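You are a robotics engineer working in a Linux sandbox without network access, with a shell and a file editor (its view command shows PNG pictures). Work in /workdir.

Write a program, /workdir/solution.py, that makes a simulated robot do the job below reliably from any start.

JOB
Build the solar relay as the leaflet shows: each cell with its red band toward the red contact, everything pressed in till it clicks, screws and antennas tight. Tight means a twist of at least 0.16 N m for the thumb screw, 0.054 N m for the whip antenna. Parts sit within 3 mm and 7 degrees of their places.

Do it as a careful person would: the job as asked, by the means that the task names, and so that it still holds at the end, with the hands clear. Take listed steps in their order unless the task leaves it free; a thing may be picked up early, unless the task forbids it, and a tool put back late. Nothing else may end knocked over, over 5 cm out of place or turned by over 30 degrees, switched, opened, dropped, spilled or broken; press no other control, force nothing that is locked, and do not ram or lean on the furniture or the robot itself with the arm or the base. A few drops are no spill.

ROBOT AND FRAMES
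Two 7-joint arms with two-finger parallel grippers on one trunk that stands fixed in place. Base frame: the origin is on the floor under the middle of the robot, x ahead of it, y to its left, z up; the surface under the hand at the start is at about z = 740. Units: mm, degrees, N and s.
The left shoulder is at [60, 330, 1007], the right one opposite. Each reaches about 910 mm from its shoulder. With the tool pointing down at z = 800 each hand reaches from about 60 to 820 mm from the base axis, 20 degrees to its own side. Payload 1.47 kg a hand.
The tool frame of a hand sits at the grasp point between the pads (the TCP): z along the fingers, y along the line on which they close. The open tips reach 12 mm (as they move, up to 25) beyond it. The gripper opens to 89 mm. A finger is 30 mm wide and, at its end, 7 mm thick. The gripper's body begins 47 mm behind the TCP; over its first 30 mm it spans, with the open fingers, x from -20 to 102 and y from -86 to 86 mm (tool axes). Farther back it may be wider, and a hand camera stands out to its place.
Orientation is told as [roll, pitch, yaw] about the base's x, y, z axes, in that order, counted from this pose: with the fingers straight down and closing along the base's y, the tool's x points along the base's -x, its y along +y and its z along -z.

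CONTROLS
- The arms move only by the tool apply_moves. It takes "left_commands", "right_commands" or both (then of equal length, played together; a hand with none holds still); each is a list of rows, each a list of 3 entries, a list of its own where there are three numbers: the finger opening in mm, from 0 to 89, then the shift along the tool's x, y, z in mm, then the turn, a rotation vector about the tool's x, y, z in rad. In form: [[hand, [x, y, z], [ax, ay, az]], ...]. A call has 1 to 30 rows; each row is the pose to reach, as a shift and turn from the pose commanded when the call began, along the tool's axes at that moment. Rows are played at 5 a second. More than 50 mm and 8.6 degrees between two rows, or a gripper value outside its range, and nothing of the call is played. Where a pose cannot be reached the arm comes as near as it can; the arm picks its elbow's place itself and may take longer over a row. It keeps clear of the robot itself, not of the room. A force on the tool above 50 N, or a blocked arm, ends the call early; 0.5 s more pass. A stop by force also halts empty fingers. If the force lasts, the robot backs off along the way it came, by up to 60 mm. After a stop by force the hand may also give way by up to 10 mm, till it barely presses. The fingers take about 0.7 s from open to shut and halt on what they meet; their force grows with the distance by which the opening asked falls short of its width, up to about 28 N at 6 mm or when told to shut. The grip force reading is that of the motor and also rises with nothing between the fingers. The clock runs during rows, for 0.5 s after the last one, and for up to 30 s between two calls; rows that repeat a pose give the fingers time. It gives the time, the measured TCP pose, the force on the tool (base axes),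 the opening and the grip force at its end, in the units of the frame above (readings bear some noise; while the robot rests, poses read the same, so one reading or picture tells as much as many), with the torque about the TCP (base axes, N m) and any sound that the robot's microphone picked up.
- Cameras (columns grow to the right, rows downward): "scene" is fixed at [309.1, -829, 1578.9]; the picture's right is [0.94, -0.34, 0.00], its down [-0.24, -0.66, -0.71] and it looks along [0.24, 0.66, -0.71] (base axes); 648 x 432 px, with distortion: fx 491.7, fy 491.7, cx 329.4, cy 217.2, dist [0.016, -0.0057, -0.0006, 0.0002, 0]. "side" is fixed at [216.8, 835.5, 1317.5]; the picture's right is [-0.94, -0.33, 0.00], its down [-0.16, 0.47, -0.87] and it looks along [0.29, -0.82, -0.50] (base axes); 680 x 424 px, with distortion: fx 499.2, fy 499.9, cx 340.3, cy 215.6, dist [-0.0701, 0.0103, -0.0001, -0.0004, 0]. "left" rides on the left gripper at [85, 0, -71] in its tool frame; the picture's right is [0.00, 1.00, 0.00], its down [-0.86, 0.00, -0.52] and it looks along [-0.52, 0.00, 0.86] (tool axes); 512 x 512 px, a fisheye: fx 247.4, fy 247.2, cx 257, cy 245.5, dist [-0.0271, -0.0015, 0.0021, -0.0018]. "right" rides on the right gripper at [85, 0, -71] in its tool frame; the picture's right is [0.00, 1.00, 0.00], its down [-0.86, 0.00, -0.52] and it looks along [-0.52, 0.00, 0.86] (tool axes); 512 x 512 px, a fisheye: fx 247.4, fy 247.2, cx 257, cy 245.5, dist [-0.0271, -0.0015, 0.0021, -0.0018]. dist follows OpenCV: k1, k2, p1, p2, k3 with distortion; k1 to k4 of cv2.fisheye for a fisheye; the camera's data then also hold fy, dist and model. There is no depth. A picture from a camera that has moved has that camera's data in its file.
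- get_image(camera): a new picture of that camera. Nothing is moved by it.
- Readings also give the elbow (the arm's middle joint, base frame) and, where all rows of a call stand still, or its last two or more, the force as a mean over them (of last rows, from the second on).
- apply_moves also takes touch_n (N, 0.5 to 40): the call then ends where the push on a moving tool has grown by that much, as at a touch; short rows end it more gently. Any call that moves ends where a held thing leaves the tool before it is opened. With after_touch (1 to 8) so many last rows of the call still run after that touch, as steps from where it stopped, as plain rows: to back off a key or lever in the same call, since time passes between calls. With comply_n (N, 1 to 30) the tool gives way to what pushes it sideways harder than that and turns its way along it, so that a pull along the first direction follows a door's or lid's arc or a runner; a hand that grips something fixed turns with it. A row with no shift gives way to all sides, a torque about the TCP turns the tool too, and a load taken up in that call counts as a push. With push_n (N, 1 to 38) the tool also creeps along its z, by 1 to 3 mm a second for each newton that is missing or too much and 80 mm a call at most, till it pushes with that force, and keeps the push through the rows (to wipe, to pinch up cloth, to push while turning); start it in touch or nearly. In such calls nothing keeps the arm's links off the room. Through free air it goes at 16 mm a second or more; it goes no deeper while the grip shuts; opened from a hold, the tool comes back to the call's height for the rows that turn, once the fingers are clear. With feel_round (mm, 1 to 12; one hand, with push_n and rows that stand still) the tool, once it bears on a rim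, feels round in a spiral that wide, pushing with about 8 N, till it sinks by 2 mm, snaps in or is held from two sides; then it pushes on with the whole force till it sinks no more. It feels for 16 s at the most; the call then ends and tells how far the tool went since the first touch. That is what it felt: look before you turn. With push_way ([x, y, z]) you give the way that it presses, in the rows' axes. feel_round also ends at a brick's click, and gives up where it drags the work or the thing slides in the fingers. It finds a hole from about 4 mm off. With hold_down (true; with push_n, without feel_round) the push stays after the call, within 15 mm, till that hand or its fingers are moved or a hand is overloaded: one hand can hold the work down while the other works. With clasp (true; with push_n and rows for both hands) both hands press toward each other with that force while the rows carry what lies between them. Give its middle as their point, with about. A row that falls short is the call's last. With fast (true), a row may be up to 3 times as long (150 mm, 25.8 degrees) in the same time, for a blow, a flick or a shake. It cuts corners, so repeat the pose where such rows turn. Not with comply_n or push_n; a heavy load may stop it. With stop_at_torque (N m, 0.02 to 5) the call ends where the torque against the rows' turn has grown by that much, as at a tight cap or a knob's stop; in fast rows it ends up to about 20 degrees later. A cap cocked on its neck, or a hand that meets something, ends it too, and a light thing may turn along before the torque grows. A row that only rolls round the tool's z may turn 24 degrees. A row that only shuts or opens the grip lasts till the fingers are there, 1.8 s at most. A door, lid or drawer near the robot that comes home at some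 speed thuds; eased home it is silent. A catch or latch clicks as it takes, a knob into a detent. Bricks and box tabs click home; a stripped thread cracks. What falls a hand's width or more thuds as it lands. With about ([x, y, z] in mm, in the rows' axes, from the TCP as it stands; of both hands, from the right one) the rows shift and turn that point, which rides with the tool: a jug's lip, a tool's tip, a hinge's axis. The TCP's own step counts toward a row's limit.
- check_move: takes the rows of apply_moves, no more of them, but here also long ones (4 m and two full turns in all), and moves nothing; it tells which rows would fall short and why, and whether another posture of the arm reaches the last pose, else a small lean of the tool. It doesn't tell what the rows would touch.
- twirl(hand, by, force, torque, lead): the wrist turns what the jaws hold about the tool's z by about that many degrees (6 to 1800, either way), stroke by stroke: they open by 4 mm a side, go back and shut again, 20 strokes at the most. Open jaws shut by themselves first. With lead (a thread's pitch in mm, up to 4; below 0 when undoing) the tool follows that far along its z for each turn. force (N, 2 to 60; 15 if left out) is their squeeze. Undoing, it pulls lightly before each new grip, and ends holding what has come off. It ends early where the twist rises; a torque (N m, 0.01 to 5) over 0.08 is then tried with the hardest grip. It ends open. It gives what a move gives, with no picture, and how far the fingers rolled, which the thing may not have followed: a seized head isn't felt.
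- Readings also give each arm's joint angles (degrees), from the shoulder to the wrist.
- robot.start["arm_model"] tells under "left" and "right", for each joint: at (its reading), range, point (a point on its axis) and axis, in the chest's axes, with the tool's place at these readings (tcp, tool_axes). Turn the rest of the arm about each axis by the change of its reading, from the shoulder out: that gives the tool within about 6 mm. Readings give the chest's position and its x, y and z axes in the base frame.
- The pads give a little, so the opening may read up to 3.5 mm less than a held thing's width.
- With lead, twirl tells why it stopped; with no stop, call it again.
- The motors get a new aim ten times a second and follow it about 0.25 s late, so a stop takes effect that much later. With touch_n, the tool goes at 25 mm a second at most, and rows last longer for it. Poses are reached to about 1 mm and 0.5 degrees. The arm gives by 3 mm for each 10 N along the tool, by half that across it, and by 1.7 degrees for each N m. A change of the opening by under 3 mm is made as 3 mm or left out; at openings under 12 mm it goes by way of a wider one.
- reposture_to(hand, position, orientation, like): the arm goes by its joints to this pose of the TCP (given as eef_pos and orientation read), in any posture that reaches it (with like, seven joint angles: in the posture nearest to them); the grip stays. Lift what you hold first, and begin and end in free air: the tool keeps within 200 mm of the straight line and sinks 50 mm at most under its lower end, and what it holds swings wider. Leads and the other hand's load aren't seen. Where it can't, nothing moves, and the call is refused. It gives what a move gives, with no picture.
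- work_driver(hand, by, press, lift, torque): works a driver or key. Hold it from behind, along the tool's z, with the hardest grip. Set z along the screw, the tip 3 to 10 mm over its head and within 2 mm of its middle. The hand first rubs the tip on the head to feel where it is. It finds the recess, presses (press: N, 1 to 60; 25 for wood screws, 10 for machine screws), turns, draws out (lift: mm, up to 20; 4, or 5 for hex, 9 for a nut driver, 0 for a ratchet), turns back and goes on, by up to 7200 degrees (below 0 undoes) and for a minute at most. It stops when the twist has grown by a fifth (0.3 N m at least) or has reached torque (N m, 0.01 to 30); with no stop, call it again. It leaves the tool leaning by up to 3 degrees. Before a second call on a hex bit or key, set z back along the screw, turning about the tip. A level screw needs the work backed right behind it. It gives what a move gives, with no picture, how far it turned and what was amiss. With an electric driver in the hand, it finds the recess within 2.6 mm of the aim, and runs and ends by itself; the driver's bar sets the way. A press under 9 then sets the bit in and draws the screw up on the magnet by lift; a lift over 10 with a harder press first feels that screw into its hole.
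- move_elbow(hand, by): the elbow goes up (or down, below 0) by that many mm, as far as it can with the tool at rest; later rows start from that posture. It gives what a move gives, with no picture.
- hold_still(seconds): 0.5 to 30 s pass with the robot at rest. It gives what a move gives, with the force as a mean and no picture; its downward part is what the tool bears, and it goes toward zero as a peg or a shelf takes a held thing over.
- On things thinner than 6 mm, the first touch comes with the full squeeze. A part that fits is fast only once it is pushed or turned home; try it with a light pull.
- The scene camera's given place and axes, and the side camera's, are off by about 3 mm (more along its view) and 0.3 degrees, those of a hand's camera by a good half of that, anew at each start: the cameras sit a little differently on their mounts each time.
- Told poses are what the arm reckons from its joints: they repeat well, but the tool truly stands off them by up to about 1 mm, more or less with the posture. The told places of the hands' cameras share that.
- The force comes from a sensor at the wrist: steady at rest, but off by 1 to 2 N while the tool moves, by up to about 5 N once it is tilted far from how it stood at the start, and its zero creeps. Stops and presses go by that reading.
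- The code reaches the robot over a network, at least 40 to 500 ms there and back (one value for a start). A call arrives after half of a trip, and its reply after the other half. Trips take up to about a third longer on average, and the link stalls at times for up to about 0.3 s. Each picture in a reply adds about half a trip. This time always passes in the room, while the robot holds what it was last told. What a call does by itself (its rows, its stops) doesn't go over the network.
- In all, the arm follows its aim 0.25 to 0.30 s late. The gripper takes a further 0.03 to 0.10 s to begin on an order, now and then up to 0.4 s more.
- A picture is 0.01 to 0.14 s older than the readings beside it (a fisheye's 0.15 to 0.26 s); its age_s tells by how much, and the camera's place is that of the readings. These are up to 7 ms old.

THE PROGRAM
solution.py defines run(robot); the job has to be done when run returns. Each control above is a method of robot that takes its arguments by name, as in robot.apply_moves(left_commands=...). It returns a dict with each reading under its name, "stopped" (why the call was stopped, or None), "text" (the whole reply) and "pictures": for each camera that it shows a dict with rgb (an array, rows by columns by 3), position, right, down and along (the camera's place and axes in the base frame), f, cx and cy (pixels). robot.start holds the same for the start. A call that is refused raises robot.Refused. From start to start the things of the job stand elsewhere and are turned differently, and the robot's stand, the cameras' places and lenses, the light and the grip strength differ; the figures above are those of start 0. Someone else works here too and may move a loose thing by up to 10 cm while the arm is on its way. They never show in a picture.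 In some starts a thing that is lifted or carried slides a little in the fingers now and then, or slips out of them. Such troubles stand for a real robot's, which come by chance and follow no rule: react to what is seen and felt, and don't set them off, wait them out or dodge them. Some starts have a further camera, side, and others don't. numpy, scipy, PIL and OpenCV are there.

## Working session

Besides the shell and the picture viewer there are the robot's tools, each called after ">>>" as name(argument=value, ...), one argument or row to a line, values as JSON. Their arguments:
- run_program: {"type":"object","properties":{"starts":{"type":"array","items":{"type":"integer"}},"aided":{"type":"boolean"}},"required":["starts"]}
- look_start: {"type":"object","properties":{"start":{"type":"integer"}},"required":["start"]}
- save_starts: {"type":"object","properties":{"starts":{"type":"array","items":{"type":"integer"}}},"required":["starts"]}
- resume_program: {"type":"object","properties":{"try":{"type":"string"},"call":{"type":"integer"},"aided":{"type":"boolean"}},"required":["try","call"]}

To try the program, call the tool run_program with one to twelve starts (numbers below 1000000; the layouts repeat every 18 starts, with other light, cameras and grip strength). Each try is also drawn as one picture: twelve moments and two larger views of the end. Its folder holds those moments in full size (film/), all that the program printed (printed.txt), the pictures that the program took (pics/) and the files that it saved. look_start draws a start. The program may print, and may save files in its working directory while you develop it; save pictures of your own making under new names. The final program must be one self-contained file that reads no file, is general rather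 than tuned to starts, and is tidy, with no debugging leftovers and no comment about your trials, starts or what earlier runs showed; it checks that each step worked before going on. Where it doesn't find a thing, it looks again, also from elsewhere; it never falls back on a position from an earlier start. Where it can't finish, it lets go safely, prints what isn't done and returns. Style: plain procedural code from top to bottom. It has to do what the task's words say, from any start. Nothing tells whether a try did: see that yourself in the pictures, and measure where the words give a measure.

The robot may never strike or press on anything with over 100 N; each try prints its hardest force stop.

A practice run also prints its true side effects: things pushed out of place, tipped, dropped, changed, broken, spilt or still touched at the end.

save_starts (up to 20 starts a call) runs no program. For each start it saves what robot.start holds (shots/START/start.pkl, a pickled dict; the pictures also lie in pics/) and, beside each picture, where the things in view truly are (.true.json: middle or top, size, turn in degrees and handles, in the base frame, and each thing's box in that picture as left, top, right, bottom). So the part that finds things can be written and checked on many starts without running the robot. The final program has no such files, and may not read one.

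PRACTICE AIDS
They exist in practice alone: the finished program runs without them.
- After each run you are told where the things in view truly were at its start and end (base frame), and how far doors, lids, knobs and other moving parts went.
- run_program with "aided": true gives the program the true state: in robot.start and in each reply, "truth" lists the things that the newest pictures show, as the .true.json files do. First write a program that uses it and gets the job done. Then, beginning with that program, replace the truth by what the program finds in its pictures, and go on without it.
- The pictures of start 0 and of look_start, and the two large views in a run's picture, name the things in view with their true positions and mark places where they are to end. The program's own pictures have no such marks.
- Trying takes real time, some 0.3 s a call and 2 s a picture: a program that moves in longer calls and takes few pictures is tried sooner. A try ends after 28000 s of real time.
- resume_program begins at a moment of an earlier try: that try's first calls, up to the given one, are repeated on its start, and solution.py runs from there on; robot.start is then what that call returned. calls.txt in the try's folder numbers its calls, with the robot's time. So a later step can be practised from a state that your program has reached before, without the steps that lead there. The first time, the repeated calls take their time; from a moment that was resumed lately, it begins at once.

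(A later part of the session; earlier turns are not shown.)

```bash
cd /workdir && cat src/58_search.py src/59_find.py
```

```text
# ---------------------------------------------------------------- searching the pictures

FIELD = np.stack(np.meshgrid(np.arange(200, 1000, 4.0), np.arange(-920, 560, 4.0), indexing="ij"), -1)
TUMBLES = Rotation.random(700, random_state=1).as_matrix()


def layer(view, shown, pose):
    """How far a shape lies along each ray of a half-size picture."""
    local = inverse(pose) @ view["camera"]
    ways, depth = view["rays"] @ local[:3, :3].T, np.full(256 * 256, np.inf, np.float32)

    def meeting_ball(piece, among):
        centre = piece["middle"] - local[:3, 3]
        reach = centre @ centre - piece["radius"] ** 2
        return among if reach < 0 else among[ways[among] @ centre > math.sqrt(reach)]

    near = meeting_ball(shown, np.arange(len(ways)))
    for piece in shown.get("pieces", [shown]):
        some = meeting_ball(piece, near)
        if len(some):
            depth[some] = np.minimum(depth[some], cast(piece, local[:3, 3], ways[some])[0])
    return depth.reshape(256, 256)


def prepare(view):
    """Adds to a view its rays, the grain of its edges, and where the hand and the table top show."""
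    places = np.indices((256, 256))[::-1].reshape(2, -1).T * 2 + 0.5
    view["rays"] = rays(view, places).astype(np.float32)
    smooth = cv2.GaussianBlur(view["image"], (0, 0), 0.7)
    across, down = (cv2.Sobel(smooth, -1, *axis) / (4 + smooth.mean(2, keepdims=True) / 30) for axis in ((1, 0), (0, 1)))
    grain = np.dstack([(down ** 2 - across ** 2).sum(2), -2 * (across * down).sum(2)])
    grain /= (across ** 2 + down ** 2).sum(2, keepdims=True) + 12 ** 2
    view["grain"] = cv2.GaussianBlur(grain, (0, 0), 0.8).reshape(-1, 2)
    view["bins"] = bins(view["image"]).astype(np.int16)
    blind = np.isfinite(layer(view, *view["hand"])) | ~framed(view, places).reshape(256, 256)
    view["blind"] = cv2.dilate(blind.astype(np.uint8), np.ones((3, 3), np.uint8)) > 0
    view["layers"] = {}


def doubled(half):
    return np.repeat(np.repeat(half, 2, 0), 2, 1)


def evidence(view, thing, expected=None):
    """What each pixel says for the thing's colours, against those of whatever else is known to show there,
    leaving out where the thing is expected; and how far each ray is free."""
    if "rays" not in view:
        prepare(view)
    layers = [np.full((256, 256), 5000, np.float32)]
    for shown, pose in screens(view, thing):
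        key = id(shown), pose.tobytes()
        if key not in view["layers"]:
            view["layers"][key] = layer(view, shown, pose).astype(np.float16)
        layers.append(view["layers"][key])
    owners, depth = np.argmin(layers, 0), np.where(view["blind"], 0, np.min(layers, 0))
    owners[view["blind"]] = 0
    others = doubled(np.isinf(layer(view, model(thing), expected))) if expected is not None else True
    owners, depth, usual = doubled(owners), doubled(depth), np.empty((512, 512), np.float32)
    for owner in np.flatnonzero(np.bincount(owners.ravel())):
        own = view["bins"][(owners == owner) & others]
        counts = ndimage.gaussian_filter(np.bincount(own, minlength=32 ** 3).reshape(32, 32, 32).astype(np.float32), 0.7)
        usual[owners == owner] = counts.ravel()[view["bins"][owners == owner]] / (len(own) + 30) + 2e-6
    says = []
    for colour in model(thing)["palette"]:
        doubt, table = 0.55 if NAMES[colour] == "steel" else 0.15, STATE["tables"][colour]
        odds = doubt + (1 - doubt) * table[view["bins"]] / table.sum() / usual
        says.append(cv2.GaussianBlur(np.minimum(np.log(odds), 2.2), (0, 0), 0.6).ravel())
    return dict(view=view, says=np.array(says, np.float16), depth=depth.ravel())


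def cells_of(sight, points):
    """The pixels of points in the camera's frame, their numbers, and whether the points show there."""
    places = pixels(sight["view"], points)
    rounded = np.clip(places + 0.5, 0, 511).astype(np.int32)
    cells = rounded[..., 1] * 512 + rounded[..., 0]
    return places, cells, (points * points).sum(-1) < (sight["depth"][cells] + 4) ** 2


def rate(thing, sights, poses):
    """How well the thing at each pose explains the colours and edges in the sights; about 1 is a good match."""
    if len(poses) > 300:
        return in_batches(functools.partial(rate, thing, sights), poses, 300)
    looks, count = model(thing)["looks"], model(thing)["looks"]["colours"].shape[1]
    scores, seen_share = np.zeros(len(poses)), np.zeros(len(poses))
    for sight in sights:
        seen = (inverse(sight["view"]["camera"]) @ poses).astype(np.float32)
        eyes = -np.einsum("nji,nj->ni", seen[:, :3, :3], seen[:, :3, 3]) - model(thing)["middle"]
        nearest = (eyes @ SIGHTS.T).argmax(1)
        places, cells, shows = cells_of(sight, carried(seen, looks["points"][nearest]))
        colour = (sight["says"][looks["colours"][nearest], cells[:, :count]] * shows[:, :count].astype(np.float32)).mean(1)
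        way = unit(places[:, 2 * count:] - places[:, count:2 * count])
        grain = sight["view"]["grain"][cells[:, count:2 * count]]
        edges = grain[..., 0] * (way[..., 0] ** 2 - way[..., 1] ** 2) + grain[..., 1] * 2 * way[..., 0] * way[..., 1]
        edges = ((edges - 0.12) * shows[:, count:2 * count]).mean(1)
        weight = 200 / np.linalg.norm(eyes, axis=1)
        scores += weight * (0.35 * colour * looks["area"][nearest] / looks["area"].mean()
                            + 1.6 * edges * looks["length"][nearest] / looks["length"].mean())
        seen_share += weight * (0.25 + 0.75 * shows.mean(1))
    return scores / (seen_share + 0.1)


def on_bench(points):
    return (np.abs(carry(inverse(STATE["things"]["bench0"]["pose"]), points)) < (375, 580, 110)).all(-1)


def likely_spots(thing, sights, ground, around, count):
    """The places on the table where the thing's colours gather."""
    part = model(thing)
    cells = (FIELD - MAP_CORNER).astype(int)
    grid = np.dstack([FIELD, ground[cells[..., 0], cells[..., 1]] + rests(thing["kind"])[0][2] @ np.r_[part["middle"], 1]])
    colours, amounts = np.unique(part["looks"]["colours"][SIGHTS[:, 2] > -0.3], return_counts=True)
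    sums, weights = np.zeros((len(colours),) + FIELD.shape[:2]), np.full(FIELD.shape[:2], 0.1)
    for sight in sights:
        points = carry(inverse(sight["view"]["camera"]), grid).astype(np.float32)
        _, cells, shows = cells_of(sight, points)
        weight = shows * 300 ** 2 / (points * points).sum(-1)
        sums += np.maximum(sight["says"][colours[:, None, None], cells], 0) * weight
        weights += weight
    heat = sum(np.sqrt(amount * cv2.GaussianBlur(total / weights, (0, 0), part["radius"] / 9))
               for amount, total in zip(amounts, sums))
    remote = np.linalg.norm(FIELD - around[0][:2], axis=2) / around[1]
    heat *= (remote < 1) * (1 - 0.4 * remote)
    heat *= on_bench(grid)
    spots = []
    while len(spots) < count and heat.max() > 0:
        spots.append(grid[np.unravel_index(heat.argmax(), heat.shape)])
        heat[np.linalg.norm(FIELD - spots[-1][:2], axis=2) < 1.1 * part["radius"]] = 0
    return spots


def best_sights(sights, spot, count=4):
    """The nearest sights that show the surroundings of a spot."""
    ranked = []
    for sight in sights:
        points = carry(inverse(sight["view"]["camera"]), spot + 10 * SIGHTS[60::6])
        ranked.append(cells_of(sight, points)[2].mean() / np.linalg.norm(points[0]))
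    return [sights[k] for k in np.argsort(ranked)[::-1][:count] if ranked[k] > 0.45 * max(ranked)]


def jiggled(poses, centre, shifts, turns, chance):
    """The poses shifted at random, and turned at random about the thing's middle."""
    moved = poses.copy()
    moved[:, :3, :3] = Rotation.from_rotvec(chance.normal(size=(len(poses), 3)) * turns).as_matrix() @ poses[:, :3, :3]
    moved[:, :3, 3] += (poses - moved)[:, :3, :3] @ centre + chance.normal(size=(len(poses), 3)) * shifts
    return moved


def climb(judge, poses, centre, shifts, turns):
    """Improves the best of many poses by ever smaller random steps; gives the best pose and its score."""
    chance, scores = np.random.default_rng(0), judge(poses)
    for size, kept in zip(np.geomspace(1, 0.08, 16), np.geomspace(24, 3, 16).astype(int)):
        best = np.argsort(-scores)[:kept]
        tries = np.repeat(poses[best], 200 // len(best), 0)
        steps = size * chance.uniform(0.3, 1.3, (len(tries), 1))
        steps[::200 // len(best)] = 0
        tries = jiggled(tries, centre, steps * shifts, steps * turns, chance)
        rated = judge(tries).reshape(len(best), -1)
        poses, scores = tries.reshape(len(best), -1, 4, 4)[np.arange(len(best)), rated.argmax(1)], rated.max(1)
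    return poses[scores.argmax()], scores.max()


def pose_at(thing, sights, spot, ground, tumbled):
    """The best pose near a spot, either among those of rest or among all, and its score."""
    part, radius = model(thing), model(thing)["radius"]
    feet = np.r_[part["skin"]["points"][::8], part["corners"][::max(1, len(part["corners"]) // 60)]]

    def judge(poses):
        gaps = headroom(ground, poses, feet)
        poses[:, 2, 3] -= gaps - np.clip(gaps, -1, 2.5) if tumbled else gaps
        return rate(thing, sights, poses) + 0.04 * poses[:, 2, 2]

    if tumbled:
        poses = np.tile(np.eye(4), (len(TUMBLES), 1, 1))
        poses[:, :3, :3], poses[:, :3, 3] = TUMBLES, -TUMBLES @ part["middle"]
    else:
        poses = np.array([turn("z", yaw) @ rest for yaw in range(0, 360, 10) for rest in rests(thing["kind"])])
    poses, chance = np.tile(shift(*spot[:2], TABLE) @ poses, (3000 // len(poses), 1, 1)), np.random.default_rng(0)
    poses = jiggled(poses, part["middle"], chance.uniform(0.1, 0.6, (len(poses), 1)) * [radius, radius, 0], 0, chance)
    step = 0.15 * radius + 1.5
    return climb(judge, poses, part["middle"], np.array([step, step, 2 * tumbled]), 0.25 * np.array([tumbled, tumbled, 1]))


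def grounded(thing, pose):
    """The pose raised or lowered a little, so that the thing rests on what is under it."""
    ground = cv2.erode(relief(standing(thing))[0], np.ones((5, 5), np.uint8))
    gap = headroom(ground, pose, np.r_[model(thing)["corners"], model(thing)["edges"][:, :3]])[0]
    return lifted(pose, -gap) if abs(gap) < 3.5 else pose


def fit_thing(thing, views, pose, *settings, **options):
    return fit([(view, model(thing), screens(view, thing)) for view in views], pose, *settings, **options)


def hole_shows(keeper, views, pose):
    """Above 0 if the views show a keeper's dark hole where this pose has it, below 0 if they should but do not."""
    marks = []
    for view in views:
        points = carry(inverse(view["camera"]) @ pose, [(0, 0, 0), (-9, 0, 0), (9, 0, 0), (0, 0, 1)])
        if unit(points[0]) @ (points[3] - points[0]) > 0.3 and not covered(view, points, screens(view, keeper) + [view["hand"]]).any():
            inside, *beside = sample(view["image"], pixels(view, points[:3])).sum(1)
            marks.append(0.9 - inside / (np.mean(beside) + 1))
    return np.mean(marks) if marks else 0.0


def sharpen(thing, views, pose, tilt):
    """Fits a pose and its look-alikes to the edges in the views; gives the one that they bear out best."""
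    centre = shift(*model(thing)["middle"])
    leeway = [3, 3, 0.01, 0.01, 0.01, 6] if thing["name"] in FIXED else [3, 3, 1.5, tilt, tilt, 6]
    fits = [fit_thing(thing, views, pose @ centre @ double @ inverse(centre), leeway, (5, 3.5, 2.5, 1.5))
            for double in look_alikes(thing["kind"])]
    if thing["kind"] == "keeper":
        fits = [(pose, support + 0.5 * hole_shows(thing, views, pose)) for pose, support in fits]
    return max(fits, key=lambda fitted: fitted[1] + 0.02 * fitted[0][2, 2])[0]


def trust(thing, pose):
    """How far a find counts: not at all off the bench or on a twin, and little where the fingers found nothing."""
    twins = built_twins(thing) + [other["pose"] for other in standing(thing) if other["kind"] == thing["kind"]]
    place, *taken = (carry(each, model(thing)["middle"]) for each in [pose] + twins)
    if not on_bench(place) or any(math.dist(place[:2], other[:2]) < 9 for other in taken):
        return 0.0
    return 0.6 ** sum(math.dist(place, other) < 20 for other in thing["misses"])


def in_seat(thing, sights):
    """The best pose of a part in the seat at which it was last tried, where it may lie deeper than on any top."""
    near = best_sights(sights, carry(thing["seat"], model(thing)["middle"])) if "seat" in thing else []
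    if not near:
        return dict(pose=None, worth=0.0)
    poses = np.array([shift(*step) @ thing["seat"] for step in itertools.product(range(-3, 4), range(-3, 4), range(9))])
    scores = rate(thing, near, poses)
    return dict(pose=poses[scores.argmax()], worth=scores.max(), score=scores.max(), tilt=0.7, sights=near)


def search(thing, views, around=((600, -150), 3000), count=30):
    """The thing's likeliest pose within a circle, by colours and edges in the views, and its score."""
    sights = [evidence(view, thing, thing.get("last") if thing["pose"] is None else thing["pose"]) for view in views]
    ground = cv2.erode(relief(standing(thing))[0], np.ones((5, 5), np.uint8))
    best = in_seat(thing, sights)
    for tried, spot in enumerate(likely_spots(thing, sights, ground, around, count)):
        if tried >= 3 and best["worth"] > 0.8 or tried >= 4 and model(thing)["radius"] > 50:
            break
        near = best_sights(sights, spot)
        for tumbled in (False, True)[:1 if thing["name"] in FIXED else 2] if near else ():
            pose, score = pose_at(thing, near, spot, ground, tumbled)
            remote = math.dist(spot[:2], around[0][:2]) / max(around[1], 500)
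            worth = score * (0.9 if tumbled else 1) * (1 - 0.4 * remote) * trust(thing, pose)
            if worth > best["worth"]:
                best = dict(pose=pose, worth=worth, score=score, tilt=6 if tumbled else 0.7, sights=near)
    if best["pose"] is None:
        return None, 0.0
    return sharpen(thing, [sight["view"] for sight in best["sights"]], best["pose"], best["tilt"]), best["score"]


def find_furniture(views):
    """Finds the bin and the leaflet along the back of the bench; the bin marks the bench's corner."""
    for kind in ("bin", "leaflet"):
        thing = add(kind, None)
        poses = np.array([shift(x, y, TABLE) for x in range(740, 980, 12) for y in range(-400, 500, 12)])
        judge = functools.partial(rate, thing, [evidence(view, thing) for view in views])
        thing["pose"], _ = climb(judge, poses, np.zeros(3), np.array([8, 8, 0]), np.array([0, 0, 0.02]))
        if kind == "bin":
            for other in ("bench", "room"):
                add(other, shift(*thing["pose"][:3, 3] - (312, 440, 0)))


# ---------------------------------------------------------------- finding things

SURVEY = dict(right=[(430, -180), (430, -420), (430, -660), (690, -660), (690, -420), (690, -180)],
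              left=[(430, 60), (690, 60), (690, 300), (430, 300)])
SEARCH_ORDER = ("case tray rack lid panel keeper keeper cell cell radio position charger sensor fuse vent "
                "screw screw capsule capsule").split()


def look_at(hand, spot, distance, earlier=()):
    """A picture of a spot from above, and from another side than the earlier views."""
    poses, costs = viewpoints(hand, spot, distance, relief(standing()))
    eyes = (poses @ MOUNT)[:, :3, 3]
    costs += np.degrees(np.arccos(np.clip(unit(eyes - spot)[:, 2], -1, 1))) / 25
    for view in earlier:
        costs += 3 * (np.linalg.norm(eyes - view["camera"][:3, 3], axis=1) < 0.45 * distance)
    if np.isinf(costs.min()):
        raise Trouble("a spot is out of sight")
    travel(hand, poses[costs.argmin()])
    return look(hand)


def look_round(stations, distance, earlier=()):
    """Pictures of all those spots that can be seen; stations are pairs of a hand and a spot."""
    views = []
    for hand, spot in stations:
        try:
            views.append(look_at(hand, np.array([*spot[:2], TABLE]), distance, [*earlier, *views]))
        except Trouble as trouble:
            print(trouble)
    return views


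def survey(earlier=()):
    return look_round([(hand, spot) for hand, spots in SURVEY.items() for spot in spots], 300, earlier)


def find_everything():
    views = {hand: [view_from(hand, STATE["robot"].start["pictures"][hand])] for hand in HANDS}
    for hand in HANDS:
        set_grip(hand, 25)
        calibrate(hand, views[hand] + [look(hand)])
    add("unseen", shift(z=TABLE))
    views = survey()
    del STATE["things"]["unseen0"]
    for hand in HANDS:
        find_cast(hand, [view for view in views if view["side"] == hand])
    find_furniture(views)
    for kind in SEARCH_ORDER:
        thing = add(kind, None)
        pose, score = search(thing, views)
        thing.update(pose=pose if score > 0.45 else None, last=STATE["things"]["bench0"]["pose"] if pose is None else pose)
        try:
            where(thing)
        except Trouble as trouble:
            print("Trouble:", trouble)
    rack = STATE["things"]["rack0"]
    for y in RACK_PEGS:
        add("antenna", None if rack["pose"] is None else rack["pose"] @ shift(0, y, 5.5))["last"] = rack["last"]


def lose(thing, why):
    thing.update(last=thing["pose"], pose=None)
    raise Trouble(f"the {thing['name']} {why}")


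def look_closely(thing, pose, earlier=()):
    spot = carry(pose, model(thing)["middle"])
    hand = "left" if spot[1] > 0 else "right"
    return look_round([(hand, spot)] * 2, 170 + model(thing)["radius"], earlier)


def find_again(thing):
    """Looks for a thing round its last place, then all over the bench. A doubtful find gets a closer look."""
    spot, views = carry(thing["last"], model(thing)["middle"]), look_closely(thing, thing["last"])
    for attempt, reach in enumerate((200, 800, 800, 1400, 1400)):
        if attempt % 2:
            views += survey(views)
        pose, score = search(thing, views, (spot, reach))
        if score > 0.2 and (attempt or score < 0.7):
            thing["pose"] = pose
            close = look_closely(thing, pose, views)
            pose, score = search(thing, close, (middle(thing), 30), count=2)
            views += close
        thing["pose"] = pose if score > 0.45 else None
        if thing["pose"] is not None:
            return
    raise Trouble(f"the {thing['name']} is nowhere to be seen")


def where(thing):
    """A thing's pose. If that is not known, the thing is looked for first."""
    if thing["pose"] is None:
        find_again(thing)
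    return thing["pose"]


def locate(thing, views):
    """Pins down a thing at close range; its pose is spun to lie nearest to the expected one."""
    pose, score = search(thing, views, (middle(thing), 25), count=1)
    if score < 0.45 or rate(thing, [evidence(views[-1], thing, thing["pose"])], pose[None])[0] < 0.1:
        lose(thing, "is not where it was")
    return min(pose @ spins(thing["kind"]), key=lambda spun: apart(spun, thing["pose"])[1])


def refit_neighbours(thing, views):
    """Pins down what stands close to a thing."""
    for other in standing(thing):
        if other["kind"] not in FURNITURE and distance(model(other), carry(inverse(other["pose"]), [middle(thing)]))[0] < 45:
            pose, support = fit_thing(other, views, other["pose"], [2, 2, 0.01, 0.01, 0.01, 1.5], (4, 2.5, 1.5))
            if support > 0.3:
                other["pose"] = pose


def locate_case(views):
    case = STATE["things"]["case0"]
    sights = [evidence(view, case, case["pose"]) for view in views]
    pose, score = climb(functools.partial(rate, case, sights), case["pose"][None], np.zeros(3), np.array([3, 3, 0]),
                        np.array([0, 0, 0.02]))
    if score < 0.38 or rate(case, sights[-1:], pose[None])[0] < 0.25:
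        lose(case, "is not where it was")
    case["pose"] = fit_thing(case, views, pose, [4, 4, 1.5, 0.3, 0.3, 2])[0]


def turned_by(poses, pose):
    return np.degrees(np.linalg.norm(poses[:, :3, :3] - pose[:3, :3], axis=(1, 2))) / math.sqrt(2)


def slipped(judge, thing, shifts, pitch):
    """The best hold among those that a part may slip to between the pads, and its score."""
    chance, centre = np.random.default_rng(0), model(thing)["middle"]
    sizes = chance.uniform(0, 1, (1200, 1))
    holds = jiggled(np.tile(thing["hold"], (1200, 1, 1)), centre, sizes * shifts, sizes * [0, pitch, 0], chance)
    return climb(judge, holds, centre, np.divide(shifts, 3), np.array([0, pitch / 4, 0]))


def check_hold(thing, view):
    """Finds how a part sits between the pads. It may slide down a little; any other change must be plain to see."""
    sights, centre = [evidence(view, thing, view["tool"] @ thing["hold"])], model(thing)["middle"]
    downhill = turn("y", math.degrees(math.atan2(-view["tool"][2, 0], -view["tool"][2, 2])))

    def judge(holds):
        across, _, down = ((carry(holds, centre) - carry(thing["hold"], centre)) @ downhill[:3, :3]).T
        return (rate(thing, sights, view["tool"] @ holds) - 0.05 * np.abs(across) - 0.02 * turned_by(holds, thing["hold"])
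                - np.maximum(np.minimum(0.04 * down, 0.1 + 0.01 * down), -0.06 * down))

    tumbled, best = slipped(judge, thing, (6, 0, 6), 0.35)
    holds = np.array([shift(*(length * downhill[:3, 2])) @ thing["hold"] for length in np.arange(-2, 14, 0.5)])
    scores = judge(holds)
    hold, loose = (tumbled, 1) if best > scores.max() + 0.3 else (holds[scores.argmax()], 0.03)
    pose, _ = fit([(view, model(thing), [])], view["tool"] @ hold, [loose, 0.1, 1, 0.01, 2 * loose, 0.01], (3, 2, 1.5),
                  axes=view["tool"] @ downhill)
    thing["hold"], view["loads"] = inverse(view["tool"]) @ pose, [(thing, pose)]


def locate_held(thing, views):
    """Pins down a part in one hand from the other hand's views."""
    giver, centre = tool(thing["hand"]), model(thing)["middle"]
    sights = [evidence(view, thing, giver @ thing["hold"]) for view in views]

    def judge(holds):
        steps = carry(holds, centre) - carry(thing["hold"], centre)
        return (rate(thing, sights, giver @ holds) - 0.01 * turned_by(holds, thing["hold"])
                - np.linalg.norm(steps * [0.01, 0.02, 0.01], axis=1))

    (hold, score), (tumbled, best) = (slipped(judge, thing, (6, 2, 6), pitch) for pitch in (0, 0.35))
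    hold, pitch = (tumbled, 2) if best > score + 0.08 else (hold, 0.4)
    hiding = [(hand_shape(opening(thing["hand"])), giver)]
    return fit([(view, model(thing), hiding) for view in views], giver @ hold, [2, 2, 2, 0.4, pitch, 0.4], (3, 2, 1.5),
               axes=giver)[0]
```

```bash
cd /workdir && cat src/60_plan.py
```

```text
# ---------------------------------------------------------------- choosing grasps

ACROSS_X = turn("z", 90)
PAD_SPOTS = list(itertools.product((0, -7, 7), (-1, 1, 2.5, 4, 5.5, 8, 11, 15)))
EDGE_SPOTS = list(itertools.product((0, -9, 9, -13, 13), (2, 2.5, 4, 8)))


def module_pinches(kind):
    length, width = CANS[kind][:2]
    return [(shift(0, 1.5, 14.5) @ ACROSS_X, length, (width / 2, 4), 0), (shift(0, 1.5, 14.5), width, (length / 2, 4), 0.3),
            (shift(0, 0, 8.8) @ ACROSS_X, 28, (15, 0), 2.5), (shift(0, 0, 8.8), 32, (13, 0), 2.5),
            (shift(z=3.5), PLUGS[kind][2], (6, 3), 2)]


def pinches(kind):
    """Where a part may be pinched: a frame whose y is the closing line, the width, the half sizes of the patch, a cost."""
    if kind in SOCKETS:
        return module_pinches(kind)
    return dict(
        cell=[(np.eye(4), 18, (0, 13), 0)],
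        fuse=[(shift(z=17) @ ACROSS_X, 19, (2.5, 2.5), 0), (shift(z=17), 6, (9, 2.5), 0.5),
              (shift(z=10) @ ACROSS_X, 19, (2.5, 2.5), 0)],
        capsule=[(shift(z=22), 16, (0, 7), 0)],
        keeper=[(shift(z=7), 13, (13, 4), 0), (shift(z=6) @ turn("x", 90), 12, (13, 5), 1),
                (shift(z=7) @ ACROSS_X, 62, (6, 4), 3), (shift(25, 0, 6), 13, (5, 5), 5),
                (shift(25, 0, 6) @ turn("x", 90), 12, (5, 5), 5)],
        lid=[(shift(z=40.5) @ ACROSS_X, 26, (9, 8), 0), (shift(z=40.5), 20, (12, 8), 1)],
        screw=[(shift(z=46), 23, (0, 5), 0), (shift(z=19), 5, (0, 13), 0.5), (shift(z=9), 5, (0, 8), 2.5)],
        panel=[(shift(z=14), 56, (13, 2.5), 0), (shift(z=4), 24, (13, 3.5), 2)],
        vent=[(shift(z=11.5), 18, (0, 4.5), 0), (shift(z=2.5), 8.5, (0, 2), 2)],
        antenna=[(shift(z=78), 9.5, (0, 14), 0), (shift(z=48), 10, (0, 14), 1.5), (shift(z=18), 13, (0, 11), 2)])[kind]


@functools.cache
def spins(kind):
    """The turns of a part that leave it as it was."""
    count = dict(cell=24, capsule=24, screw=24, vent=24, antenna=24, fuse=2, keeper=2, panel=2).get(kind, 1)
    turns = [turn("z", 360 * k / count) for k in range(count)]
    if kind == "capsule":
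        turns += [spin @ shift(z=30) @ turn("x", 180) for spin in turns]
    return np.array(turns)


@functools.cache
def grasps(kind):
    """All ways to hold a part: the tool's pose in its frame, the width, a cost, and a number for the tool's bearing."""
    part = STATE["models"][kind]
    found = dict(pose=[], width=[], cost=[], bearing=[])
    bearings = itertools.product(pinches(kind), range(0, 360, 10), (0, 180) if len(spins(kind)) == 1 else (0,))
    for bearing, ((frame, width, (length, height), cost), pitch, flip) in enumerate(bearings):
        patch = np.array([(x, 0, z) for x in np.linspace(-length, length, 5) for z in np.linspace(-height, height, 7)])
        fingers, palm = hand_points(round(width + 2))[0][::2], hand_shape(width + 2, fingers=False)
        for offset, depth in EDGE_SPOTS if kind == "fuse" else PAD_SPOTS:
            local = turn("y", pitch) @ turn("z", flip) @ DOWN @ shift(offset, 0, depth - tips(width))
            on_pad, pose = carry(inverse(local), patch), frame @ local
            share = ((np.abs(on_pad[:, 0]) < 14.8) & (on_pad[:, 2] < tips(width) - 1.2)).mean()
            if (share > 0.3 and distance(part, carry(pose, fingers)).min() > 0.7
                    and distance(palm, carry(inverse(pose), part["corners"])).min() > 2):
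                worth = cost + 4 * (1 - share) ** 2 + 0.1 * abs(offset) + 0.02 * depth
                for key, value in zip(found, (pose, width, worth, bearing)):
                    found[key].append(value)
    return {key: np.array(values) for key, values in found.items()}


def crowding(maps, poses, width, gap):
    """A cost for tool poses by how near the hand comes to things, shut or opened by gap, and to grasps that failed;
    infinite where it would touch."""
    fingers, body = hand_points(round(width + gap))
    fingers = np.r_[fingers, hand_points(round(width))[0]]
    costs = np.full(len(poses), np.inf)
    free = np.flatnonzero(headroom(maps[0], poses, fingers[::9]) > 0.3)
    free = free[headroom(maps[1], poses[free], body[::7]) > 4]
    free = free[headroom(maps[0], poses[free], fingers) > 0.3]
    free = free[headroom(maps[1], poses[free], body) > 4]
    costs[free] = sum(cost * (headroom(maps[level], poses[free], points[::3]) < least) for level, points, least, cost in
                      ((0, fingers, 1.2, 0.7), (1, fingers, 0.3, 1.0), (2, fingers, 0.3, 0.3), (2, body, 4, 3.0)))
    for failed in STATE["failed"]:
        alike = (np.abs((poses[:, :3, 1:3] * failed[:3, 1:3]).sum(1)) > 0.94).all(1)
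        costs += 2.5 * alike * (np.linalg.norm(poses[:, :3, 3] - failed[:3, 3], axis=1) < 20)
    return costs


def reach_costs(hand, poses, maps):
    joints, costs = postures(hand, poses)
    return np.where(arm_room(maps, hand, joints) > 15, costs, np.inf)


def approaches(hand, kind, poses, maps, chosen, gap=6, easy_lean=90, roll=45):
    """For the chosen grasps and each of these poses of the part: what it costs to have the hand there."""
    table = {key: values[chosen] for key, values in grasps(kind).items()}
    tools = np.asarray(poses, np.float32)[None] @ table["pose"][:, None].astype(np.float32)
    wrists = tools[..., :3, 3] - 260 * tools[..., :3, 2] - STATE["arms"][hand]["point"][0]
    possible = ((lean(tools) < 76) & (np.abs(tools[..., 2, 1]) < math.sin(math.radians(roll)))
                & (np.linalg.norm(wrists, axis=-1) < 745))
    costs = np.where(possible, lean(tools) / 40 + (lean(tools) / easy_lean) ** 2, np.inf)
    for width in np.unique(table["width"]):
        these = possible & (table["width"] == width)[:, None]
        costs[these] += crowding(maps, tools[these], width, gap)
    rows, columns = np.nonzero(np.isfinite(costs))
    if len(rows):
        _, first, back = np.unique(table["bearing"][rows] * len(poses) + columns, return_index=True, return_inverse=True)
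        costs[rows, columns] += reach_costs(hand, tools[rows[first], columns[first]].astype(float), maps)[back]
    return costs


def best_approaches(hand, kind, pose, maps, **options):
    """For every grasp: the least cost of holding a part at this pose, and the spin of the part that gives it."""
    costs = approaches(hand, kind, pose @ spins(kind), maps, slice(None), **options)
    return grasps(kind)["cost"] + costs.min(1), spins(kind)[costs.argmin(1)]


def best_picks(hand, thing, maps):
    """For every grasp: the cost of picking the part up so, its spin, and how much wider the fingers come down."""
    wide, wide_spins = best_approaches(hand, thing["kind"], thing["pose"], maps, gap=12)
    narrow, narrow_spins = best_approaches(hand, thing["kind"], thing["pose"], maps, gap=6)
    tight = narrow + 1.5 < wide
    return (np.minimum(wide, narrow + 1.5) + 0.3 * STATE["aside"][hand],
            np.where(tight[:, None, None], narrow_spins, wide_spins), np.where(tight, 6, 12))


def finger_block(poses, widths):
    """One box round both fingers for each tool pose: its middle, axes and half sizes."""
    ends = np.array([tips(width) for width in widths])
    halves = np.c_[np.full(len(widths), 16), widths / 2 + 18, np.full(len(widths), 35)]
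    return poses[:, :3, 3] + (ends - 35)[:, None] * poses[:, :3, 2], poses[:, :3, :3], halves


def sharing(givers, giver_widths, takers, taker_widths):
    """For each pair of tool poses on one part: a cost for both hands holding it at once. Crossed closing lines are
    best, as the second pinch then squares up what the first left loose."""
    one, one_axes, one_halves = finger_block(givers, giver_widths)
    other, other_axes, other_halves = finger_block(takers, taker_widths)
    turns, offsets = np.einsum("nji,mjk->nmik", one_axes, other_axes), other[None] - one[:, None]
    gaps = np.maximum(
        np.abs(np.einsum("nji,nmj->nmi", one_axes, offsets)) - one_halves[:, None]
        - np.einsum("nmik,mk->nmi", np.abs(turns), other_halves),
        np.abs(np.einsum("mji,nmj->nmi", other_axes, offsets)) - other_halves[None]
        - np.einsum("nmik,ni->nmk", np.abs(turns), one_halves)).max(2)
    cameras = np.linalg.norm((takers @ MOUNT)[None, :, :3, 3] - (givers @ MOUNT)[:, None, :3, 3], axis=2)
    fine = (gaps > 1.2) & (cameras > 120) & (turns[..., 2, 2] < 0.1)
    costs = 2 / np.maximum(gaps, 1) - turns[..., 2, 2] + 3 * (turns[..., 2, 2] < -0.8) + 0.8 * np.abs(turns[..., 1, 1])
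    return np.where(fine, costs, np.inf)


def grip_of(hand, kind, index, spin, gap=12):
    """A grasp to be made: the part's pose is first turned by spin, then the tool stands at pose in it."""
    return dict(hand=hand, pose=grasps(kind)["pose"][index], width=grasps(kind)["width"][index], spin=spin, gap=gap,
                rough=False, slack=0)


def endings(kind, goal, maps):
    """For each hand and grasp: the cost of getting the part to the goal once it is held so, the spin that it has
    there, and the other hand's grasp if it is passed on first."""
    table = grasps(kind)
    places = {hand: best_approaches(hand, kind, goal, maps, easy_lean=10, roll=12) for hand in HANDS}
    quarters = spins(kind)[::6 if len(spins(kind)) > 2 else 1]
    ways = {}
    for hand, other in (HANDS, HANDS[::-1]):
        costs, turned = places[hand][0] - table["cost"], places[hand][1].copy()
        takers = [None] * len(costs)
        offers = [(index, spin) for index in np.argsort(places[other][0])[:60] for spin in quarters
                  if np.isfinite(places[other][0][index])]
        if offers:
            chosen = [index for index, _ in offers]
            second = np.array([spin @ table["pose"][index] for index, spin in offers]), table["width"][chosen]
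            passed = 3 + places[other][0][chosen] + in_batches(
                lambda some: sharing(table["pose"][some], table["width"][some], *second), np.arange(len(costs)), 200)
            for giver in np.flatnonzero(passed.min(1) < costs):
                index, spin = offers[passed[giver].argmin()]
                costs[giver], turned[giver] = passed[giver].min(), places[other][1][index]
                takers[giver] = grip_of(other, kind, index, spin)
        ways[hand] = dict(costs=costs, turned=turned, takers=takers)
    return ways


def free_spots(maps, radius):
    """A few places on the table with room around them, in easy reach of both hands."""
    room = cv2.distanceTransform((maps[0] < TABLE + 1).astype(np.uint8), cv2.DIST_L2, 3)
    grid = np.array(list(itertools.product(range(360, 660, 15), range(-560, 300, 15))))
    free = room[tuple((grid - MAP_CORNER).T)] - radius
    worth = np.where(free > 20, np.minimum(free, 90) - 0.12 * np.hypot(*(grid - (440, -40)).T), -np.inf)
    spots = []
    while len(spots) < 5 and np.isfinite(worth.max()):
        spots.append(grid[worth.argmax()])
        worth[np.hypot(*(grid - spots[-1]).T) < 110] = -np.inf
    return spots


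def plan_stopover(thing, goal, maps, picks, ways):
    """Ways to set a part down so that it can be taken to the goal from there, or is nearer to that."""
    kind = thing["kind"]
    table, turns = grasps(kind), spins(kind)
    stops = np.array([shift(x, y, TABLE) @ turn("z", yaw) @ rest for x, y in free_spots(maps, model(thing)["radius"])
                      for rest in rests(kind) for yaw in range(0, 360, 30 if len(turns) < 24 or abs(rest[2, 2]) < 0.9 else 360)])
    if not len(stops):
        return []
    spun = (stops[:, None] @ turns).reshape(-1, 4, 4)

    def by_stop(hand, costs, **options):
        ranked = np.argsort(costs)[:np.isfinite(costs).sum()]
        chosen = ranked[np.sort(np.unique(table["bearing"][ranked] * 100 + (table["cost"][ranked] // 0.7), return_index=True)[1])][:80]
        totals = costs[chosen, None] + approaches(hand, kind, spun, maps, chosen, roll=8, **options)
        return chosen, totals.reshape(len(chosen), len(stops), len(turns))

    upright = (stops[:, None] @ turns)[..., 2, :3] @ goal[2, :3]
    onward = 30 + np.degrees(np.arccos(np.clip(upright.max(1), -1, 1))) / 4
    for hand in HANDS:
        totals = by_stop(hand, table["cost"] + ways[hand]["costs"], gap=12)[1]
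        onward = np.minimum(onward, totals.min((0, 2), initial=np.inf))
    plans = []
    for hand in HANDS:
        costs, pick_spins, gaps = picks[hand]
        chosen, totals = by_stop(hand, costs)
        totals = totals + onward[:, None] + 3
        if np.isfinite(totals).any():
            row, stop, spin = np.unravel_index(totals.argmin(), totals.shape)
            index = chosen[row]
            plans.append(dict(cost=totals.min(), first=grip_of(hand, kind, index, pick_spins[index], gaps[index]),
                              stop=stops[stop] @ turns[spin]))
    return plans


def rough_frames(thing, maps):
    """Tool frames about points on a part's long axis, for which the gripper's body has room; and a cost for each."""
    part = model(thing)
    sizes = np.ptp(part["corners"], axis=0)
    places = np.arange(-2, 3) * max(11, sizes.max() / 6)
    ways = np.array(list(itertools.product(places[np.abs(places) < sizes.max() / 2 - 7], range(0, 360, 10),
                                           range(0, 75, 8), range(-27, 28, 9))))
    frames = np.tile(np.eye(4), (len(ways), 1, 1))
    frames[:, :3, :3] = Rotation.from_euler("ZYX", ways[:, 1:], degrees=True).as_matrix() @ DOWN[:3, :3]
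    frames[:, :3, 3] = carry(thing["pose"], part["middle"] + ways[:, :1] * np.eye(3)[sizes.argmax()])
    free = headroom(maps[0], lifted(frames, 8) @ shift(z=-22), hand_points(30)[1][::5]) > 0
    return frames[free], np.abs(ways[free]) @ (1 / 25, 0, 1 / 40, 1 / 8)


def rough_grasps(thing, frames, frame_costs):
    """Tool poses near the frames whose pads would close on a part, square to it or not: poses, widths and costs."""
    points = carry(thing["pose"], np.r_[model(thing)["skin"]["points"][::2], model(thing)["edges"][:, :3]])
    x, y, z = np.einsum("nji,npj->inp", frames[:, :3, :3], points - frames[:, None, :3, 3]).astype(np.float32)
    found = []
    for offset, depth in itertools.product((0, -7, 7, -13, 13), (-3, 0, 2.2, 4.5, 7)):
        swept = (np.abs(x - offset) < 16.5) & (z < depth + 1)
        low, high = y.min(1, where=swept, initial=99), y.max(1, where=swept, initial=-99)
        touched = [swept & (np.abs(y - end[:, None]) < 0.8) for end in (low, high)]
        firm = [(side & (z < depth - 3) & (np.abs(x - offset) < 13)).any(1) for side in touched]
        askew = np.abs(np.subtract(*[(x * side).sum(1) / np.maximum(side.sum(1), 1) for side in touched]))
        for k in np.flatnonzero(firm[0] & firm[1] & (high - low > 4) & (high - low < 80)):
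            width = high[k] - low[k]
            found.append((frames[k] @ shift(offset, (low[k] + high[k]) / 2, depth - tips(width)), 2 * math.ceil(width / 2),
                          frame_costs[k] + askew[k] / 10 + abs(offset) / 10 - depth / 4))
    return [np.array(values) for values in zip(*found)] or (np.zeros((0, 4, 4)), np.zeros(0), np.zeros(0))


def plan_rescue(thing, maps):
    """Ways to pinch a part that lies awkwardly, so that it can be laid down in the open. If there is no room for
    the fingers, they may come to rest on what is beside the part, some slack short of their aim."""
    frames, frame_costs = rough_frames(thing, maps)
    plans = []
    for hand in HANDS:
        near = np.isfinite(postures(hand, frames @ shift(z=-30))[1])
        poses, widths, pinch_costs = rough_grasps(thing, frames[near], frame_costs[near])
        for slack in (0, 2, 5):
            costs = pinch_costs + 1.5 * slack
            for width in np.unique(widths):
                costs[widths == width] += crowding(maps, lifted(poses[widths == width], slack), width, 7)
            costs[np.isfinite(costs)] += reach_costs(hand, poses[np.isfinite(costs)], maps)
            if np.isfinite(costs).any():
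                best = costs.argmin()
                grip = dict(hand=hand, pose=inverse(thing["pose"]) @ poses[best], width=widths[best], spin=np.eye(4),
                            gap=7, rough=True, slack=slack)
                plans.append(dict(cost=costs[best], first=grip))
    return plans


def plan_carry(thing, goal):
    """The best way to take a part from where it lies towards the goal. A plan has a first grasp, and either a stop
    on the table or the spin at the goal and perhaps a second grasp."""
    kind, maps = thing["kind"], relief(standing(thing))
    picks = {hand: best_picks(hand, thing, maps) for hand in HANDS}
    ways, plans = endings(kind, goal, maps), []
    for hand in HANDS:
        costs, pick_spins, gaps = picks[hand]
        totals = costs + ways[hand]["costs"]
        best = totals.argmin()
        if np.isfinite(totals[best]):
            plans.append(dict(cost=totals[best], first=grip_of(hand, kind, best, pick_spins[best], gaps[best]),
                              second=ways[hand]["takers"][best], turned=ways[hand]["turned"][best]))
    if all(plan["cost"] > 6 for plan in plans):
        plans += plan_stopover(thing, goal, maps, picks, ways)
    plans = plans or plan_rescue(thing, maps)
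    if not plans:
        raise Trouble(f"no hand can get at the {thing['name']}")
    return min(plans, key=lambda plan: plan["cost"])


def meeting(thing, grip):
    """A pose of a held part, low over the table, at which the other hand can take it so."""
    maps, giver = relief(standing()), thing["hand"]
    tools = {giver: inverse(thing["hold"]), grip["hand"]: grip["pose"]}
    left, right = tools["left"][:3, 2], tools["right"][:3, 2]
    facing_each_other = left @ right < -0.8
    own = np.eye(4)
    own[:3, 1] = unit(right - left)
    own[:3, 0] = unit(np.cross(own[:3, 1], tools["left"][:3, 0] if facing_each_other else -right - left))
    own[:3, 2], own[:3, 3] = np.cross(own[:3, 0], own[:3, 1]), model(thing)["middle"]
    tilts = range(0, 360, 45) if facing_each_other else (0, -25)
    places = list(itertools.product((400, 460, 520), (-80, 0, 80), (70, 110, 160, 220), (-30, 0, 30), tilts))
    poses = np.array([shift(x, y, TABLE + z) @ turn("z", yaw) @ turn("y", tilt) @ inverse(own) for x, y, z, yaw, tilt in places])
    costs = np.array([z / 60 + abs(yaw) / 60 + abs(y) / 300 for _, y, z, yaw, _ in places])
    costs += (above(maps[2], poses[:, None, :3, 3] * [1, 1, 0] + (TABLE + 1) * UP) < 0)
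    for hand, pose in tools.items():
        for back in (0, 60):
            joints, awkward = postures(hand, poses @ pose @ shift(z=-back))
            room = np.minimum(headroom(maps[2], poses @ pose @ shift(z=-back), np.concatenate(hand_points(40))),
                              arm_room(maps, hand, joints))
            costs += np.where(room > 22, awkward, np.inf)
    if np.isinf(costs.min()):
        raise Trouble("the hands find no place to meet")
    return poses[costs.argmin()]
```

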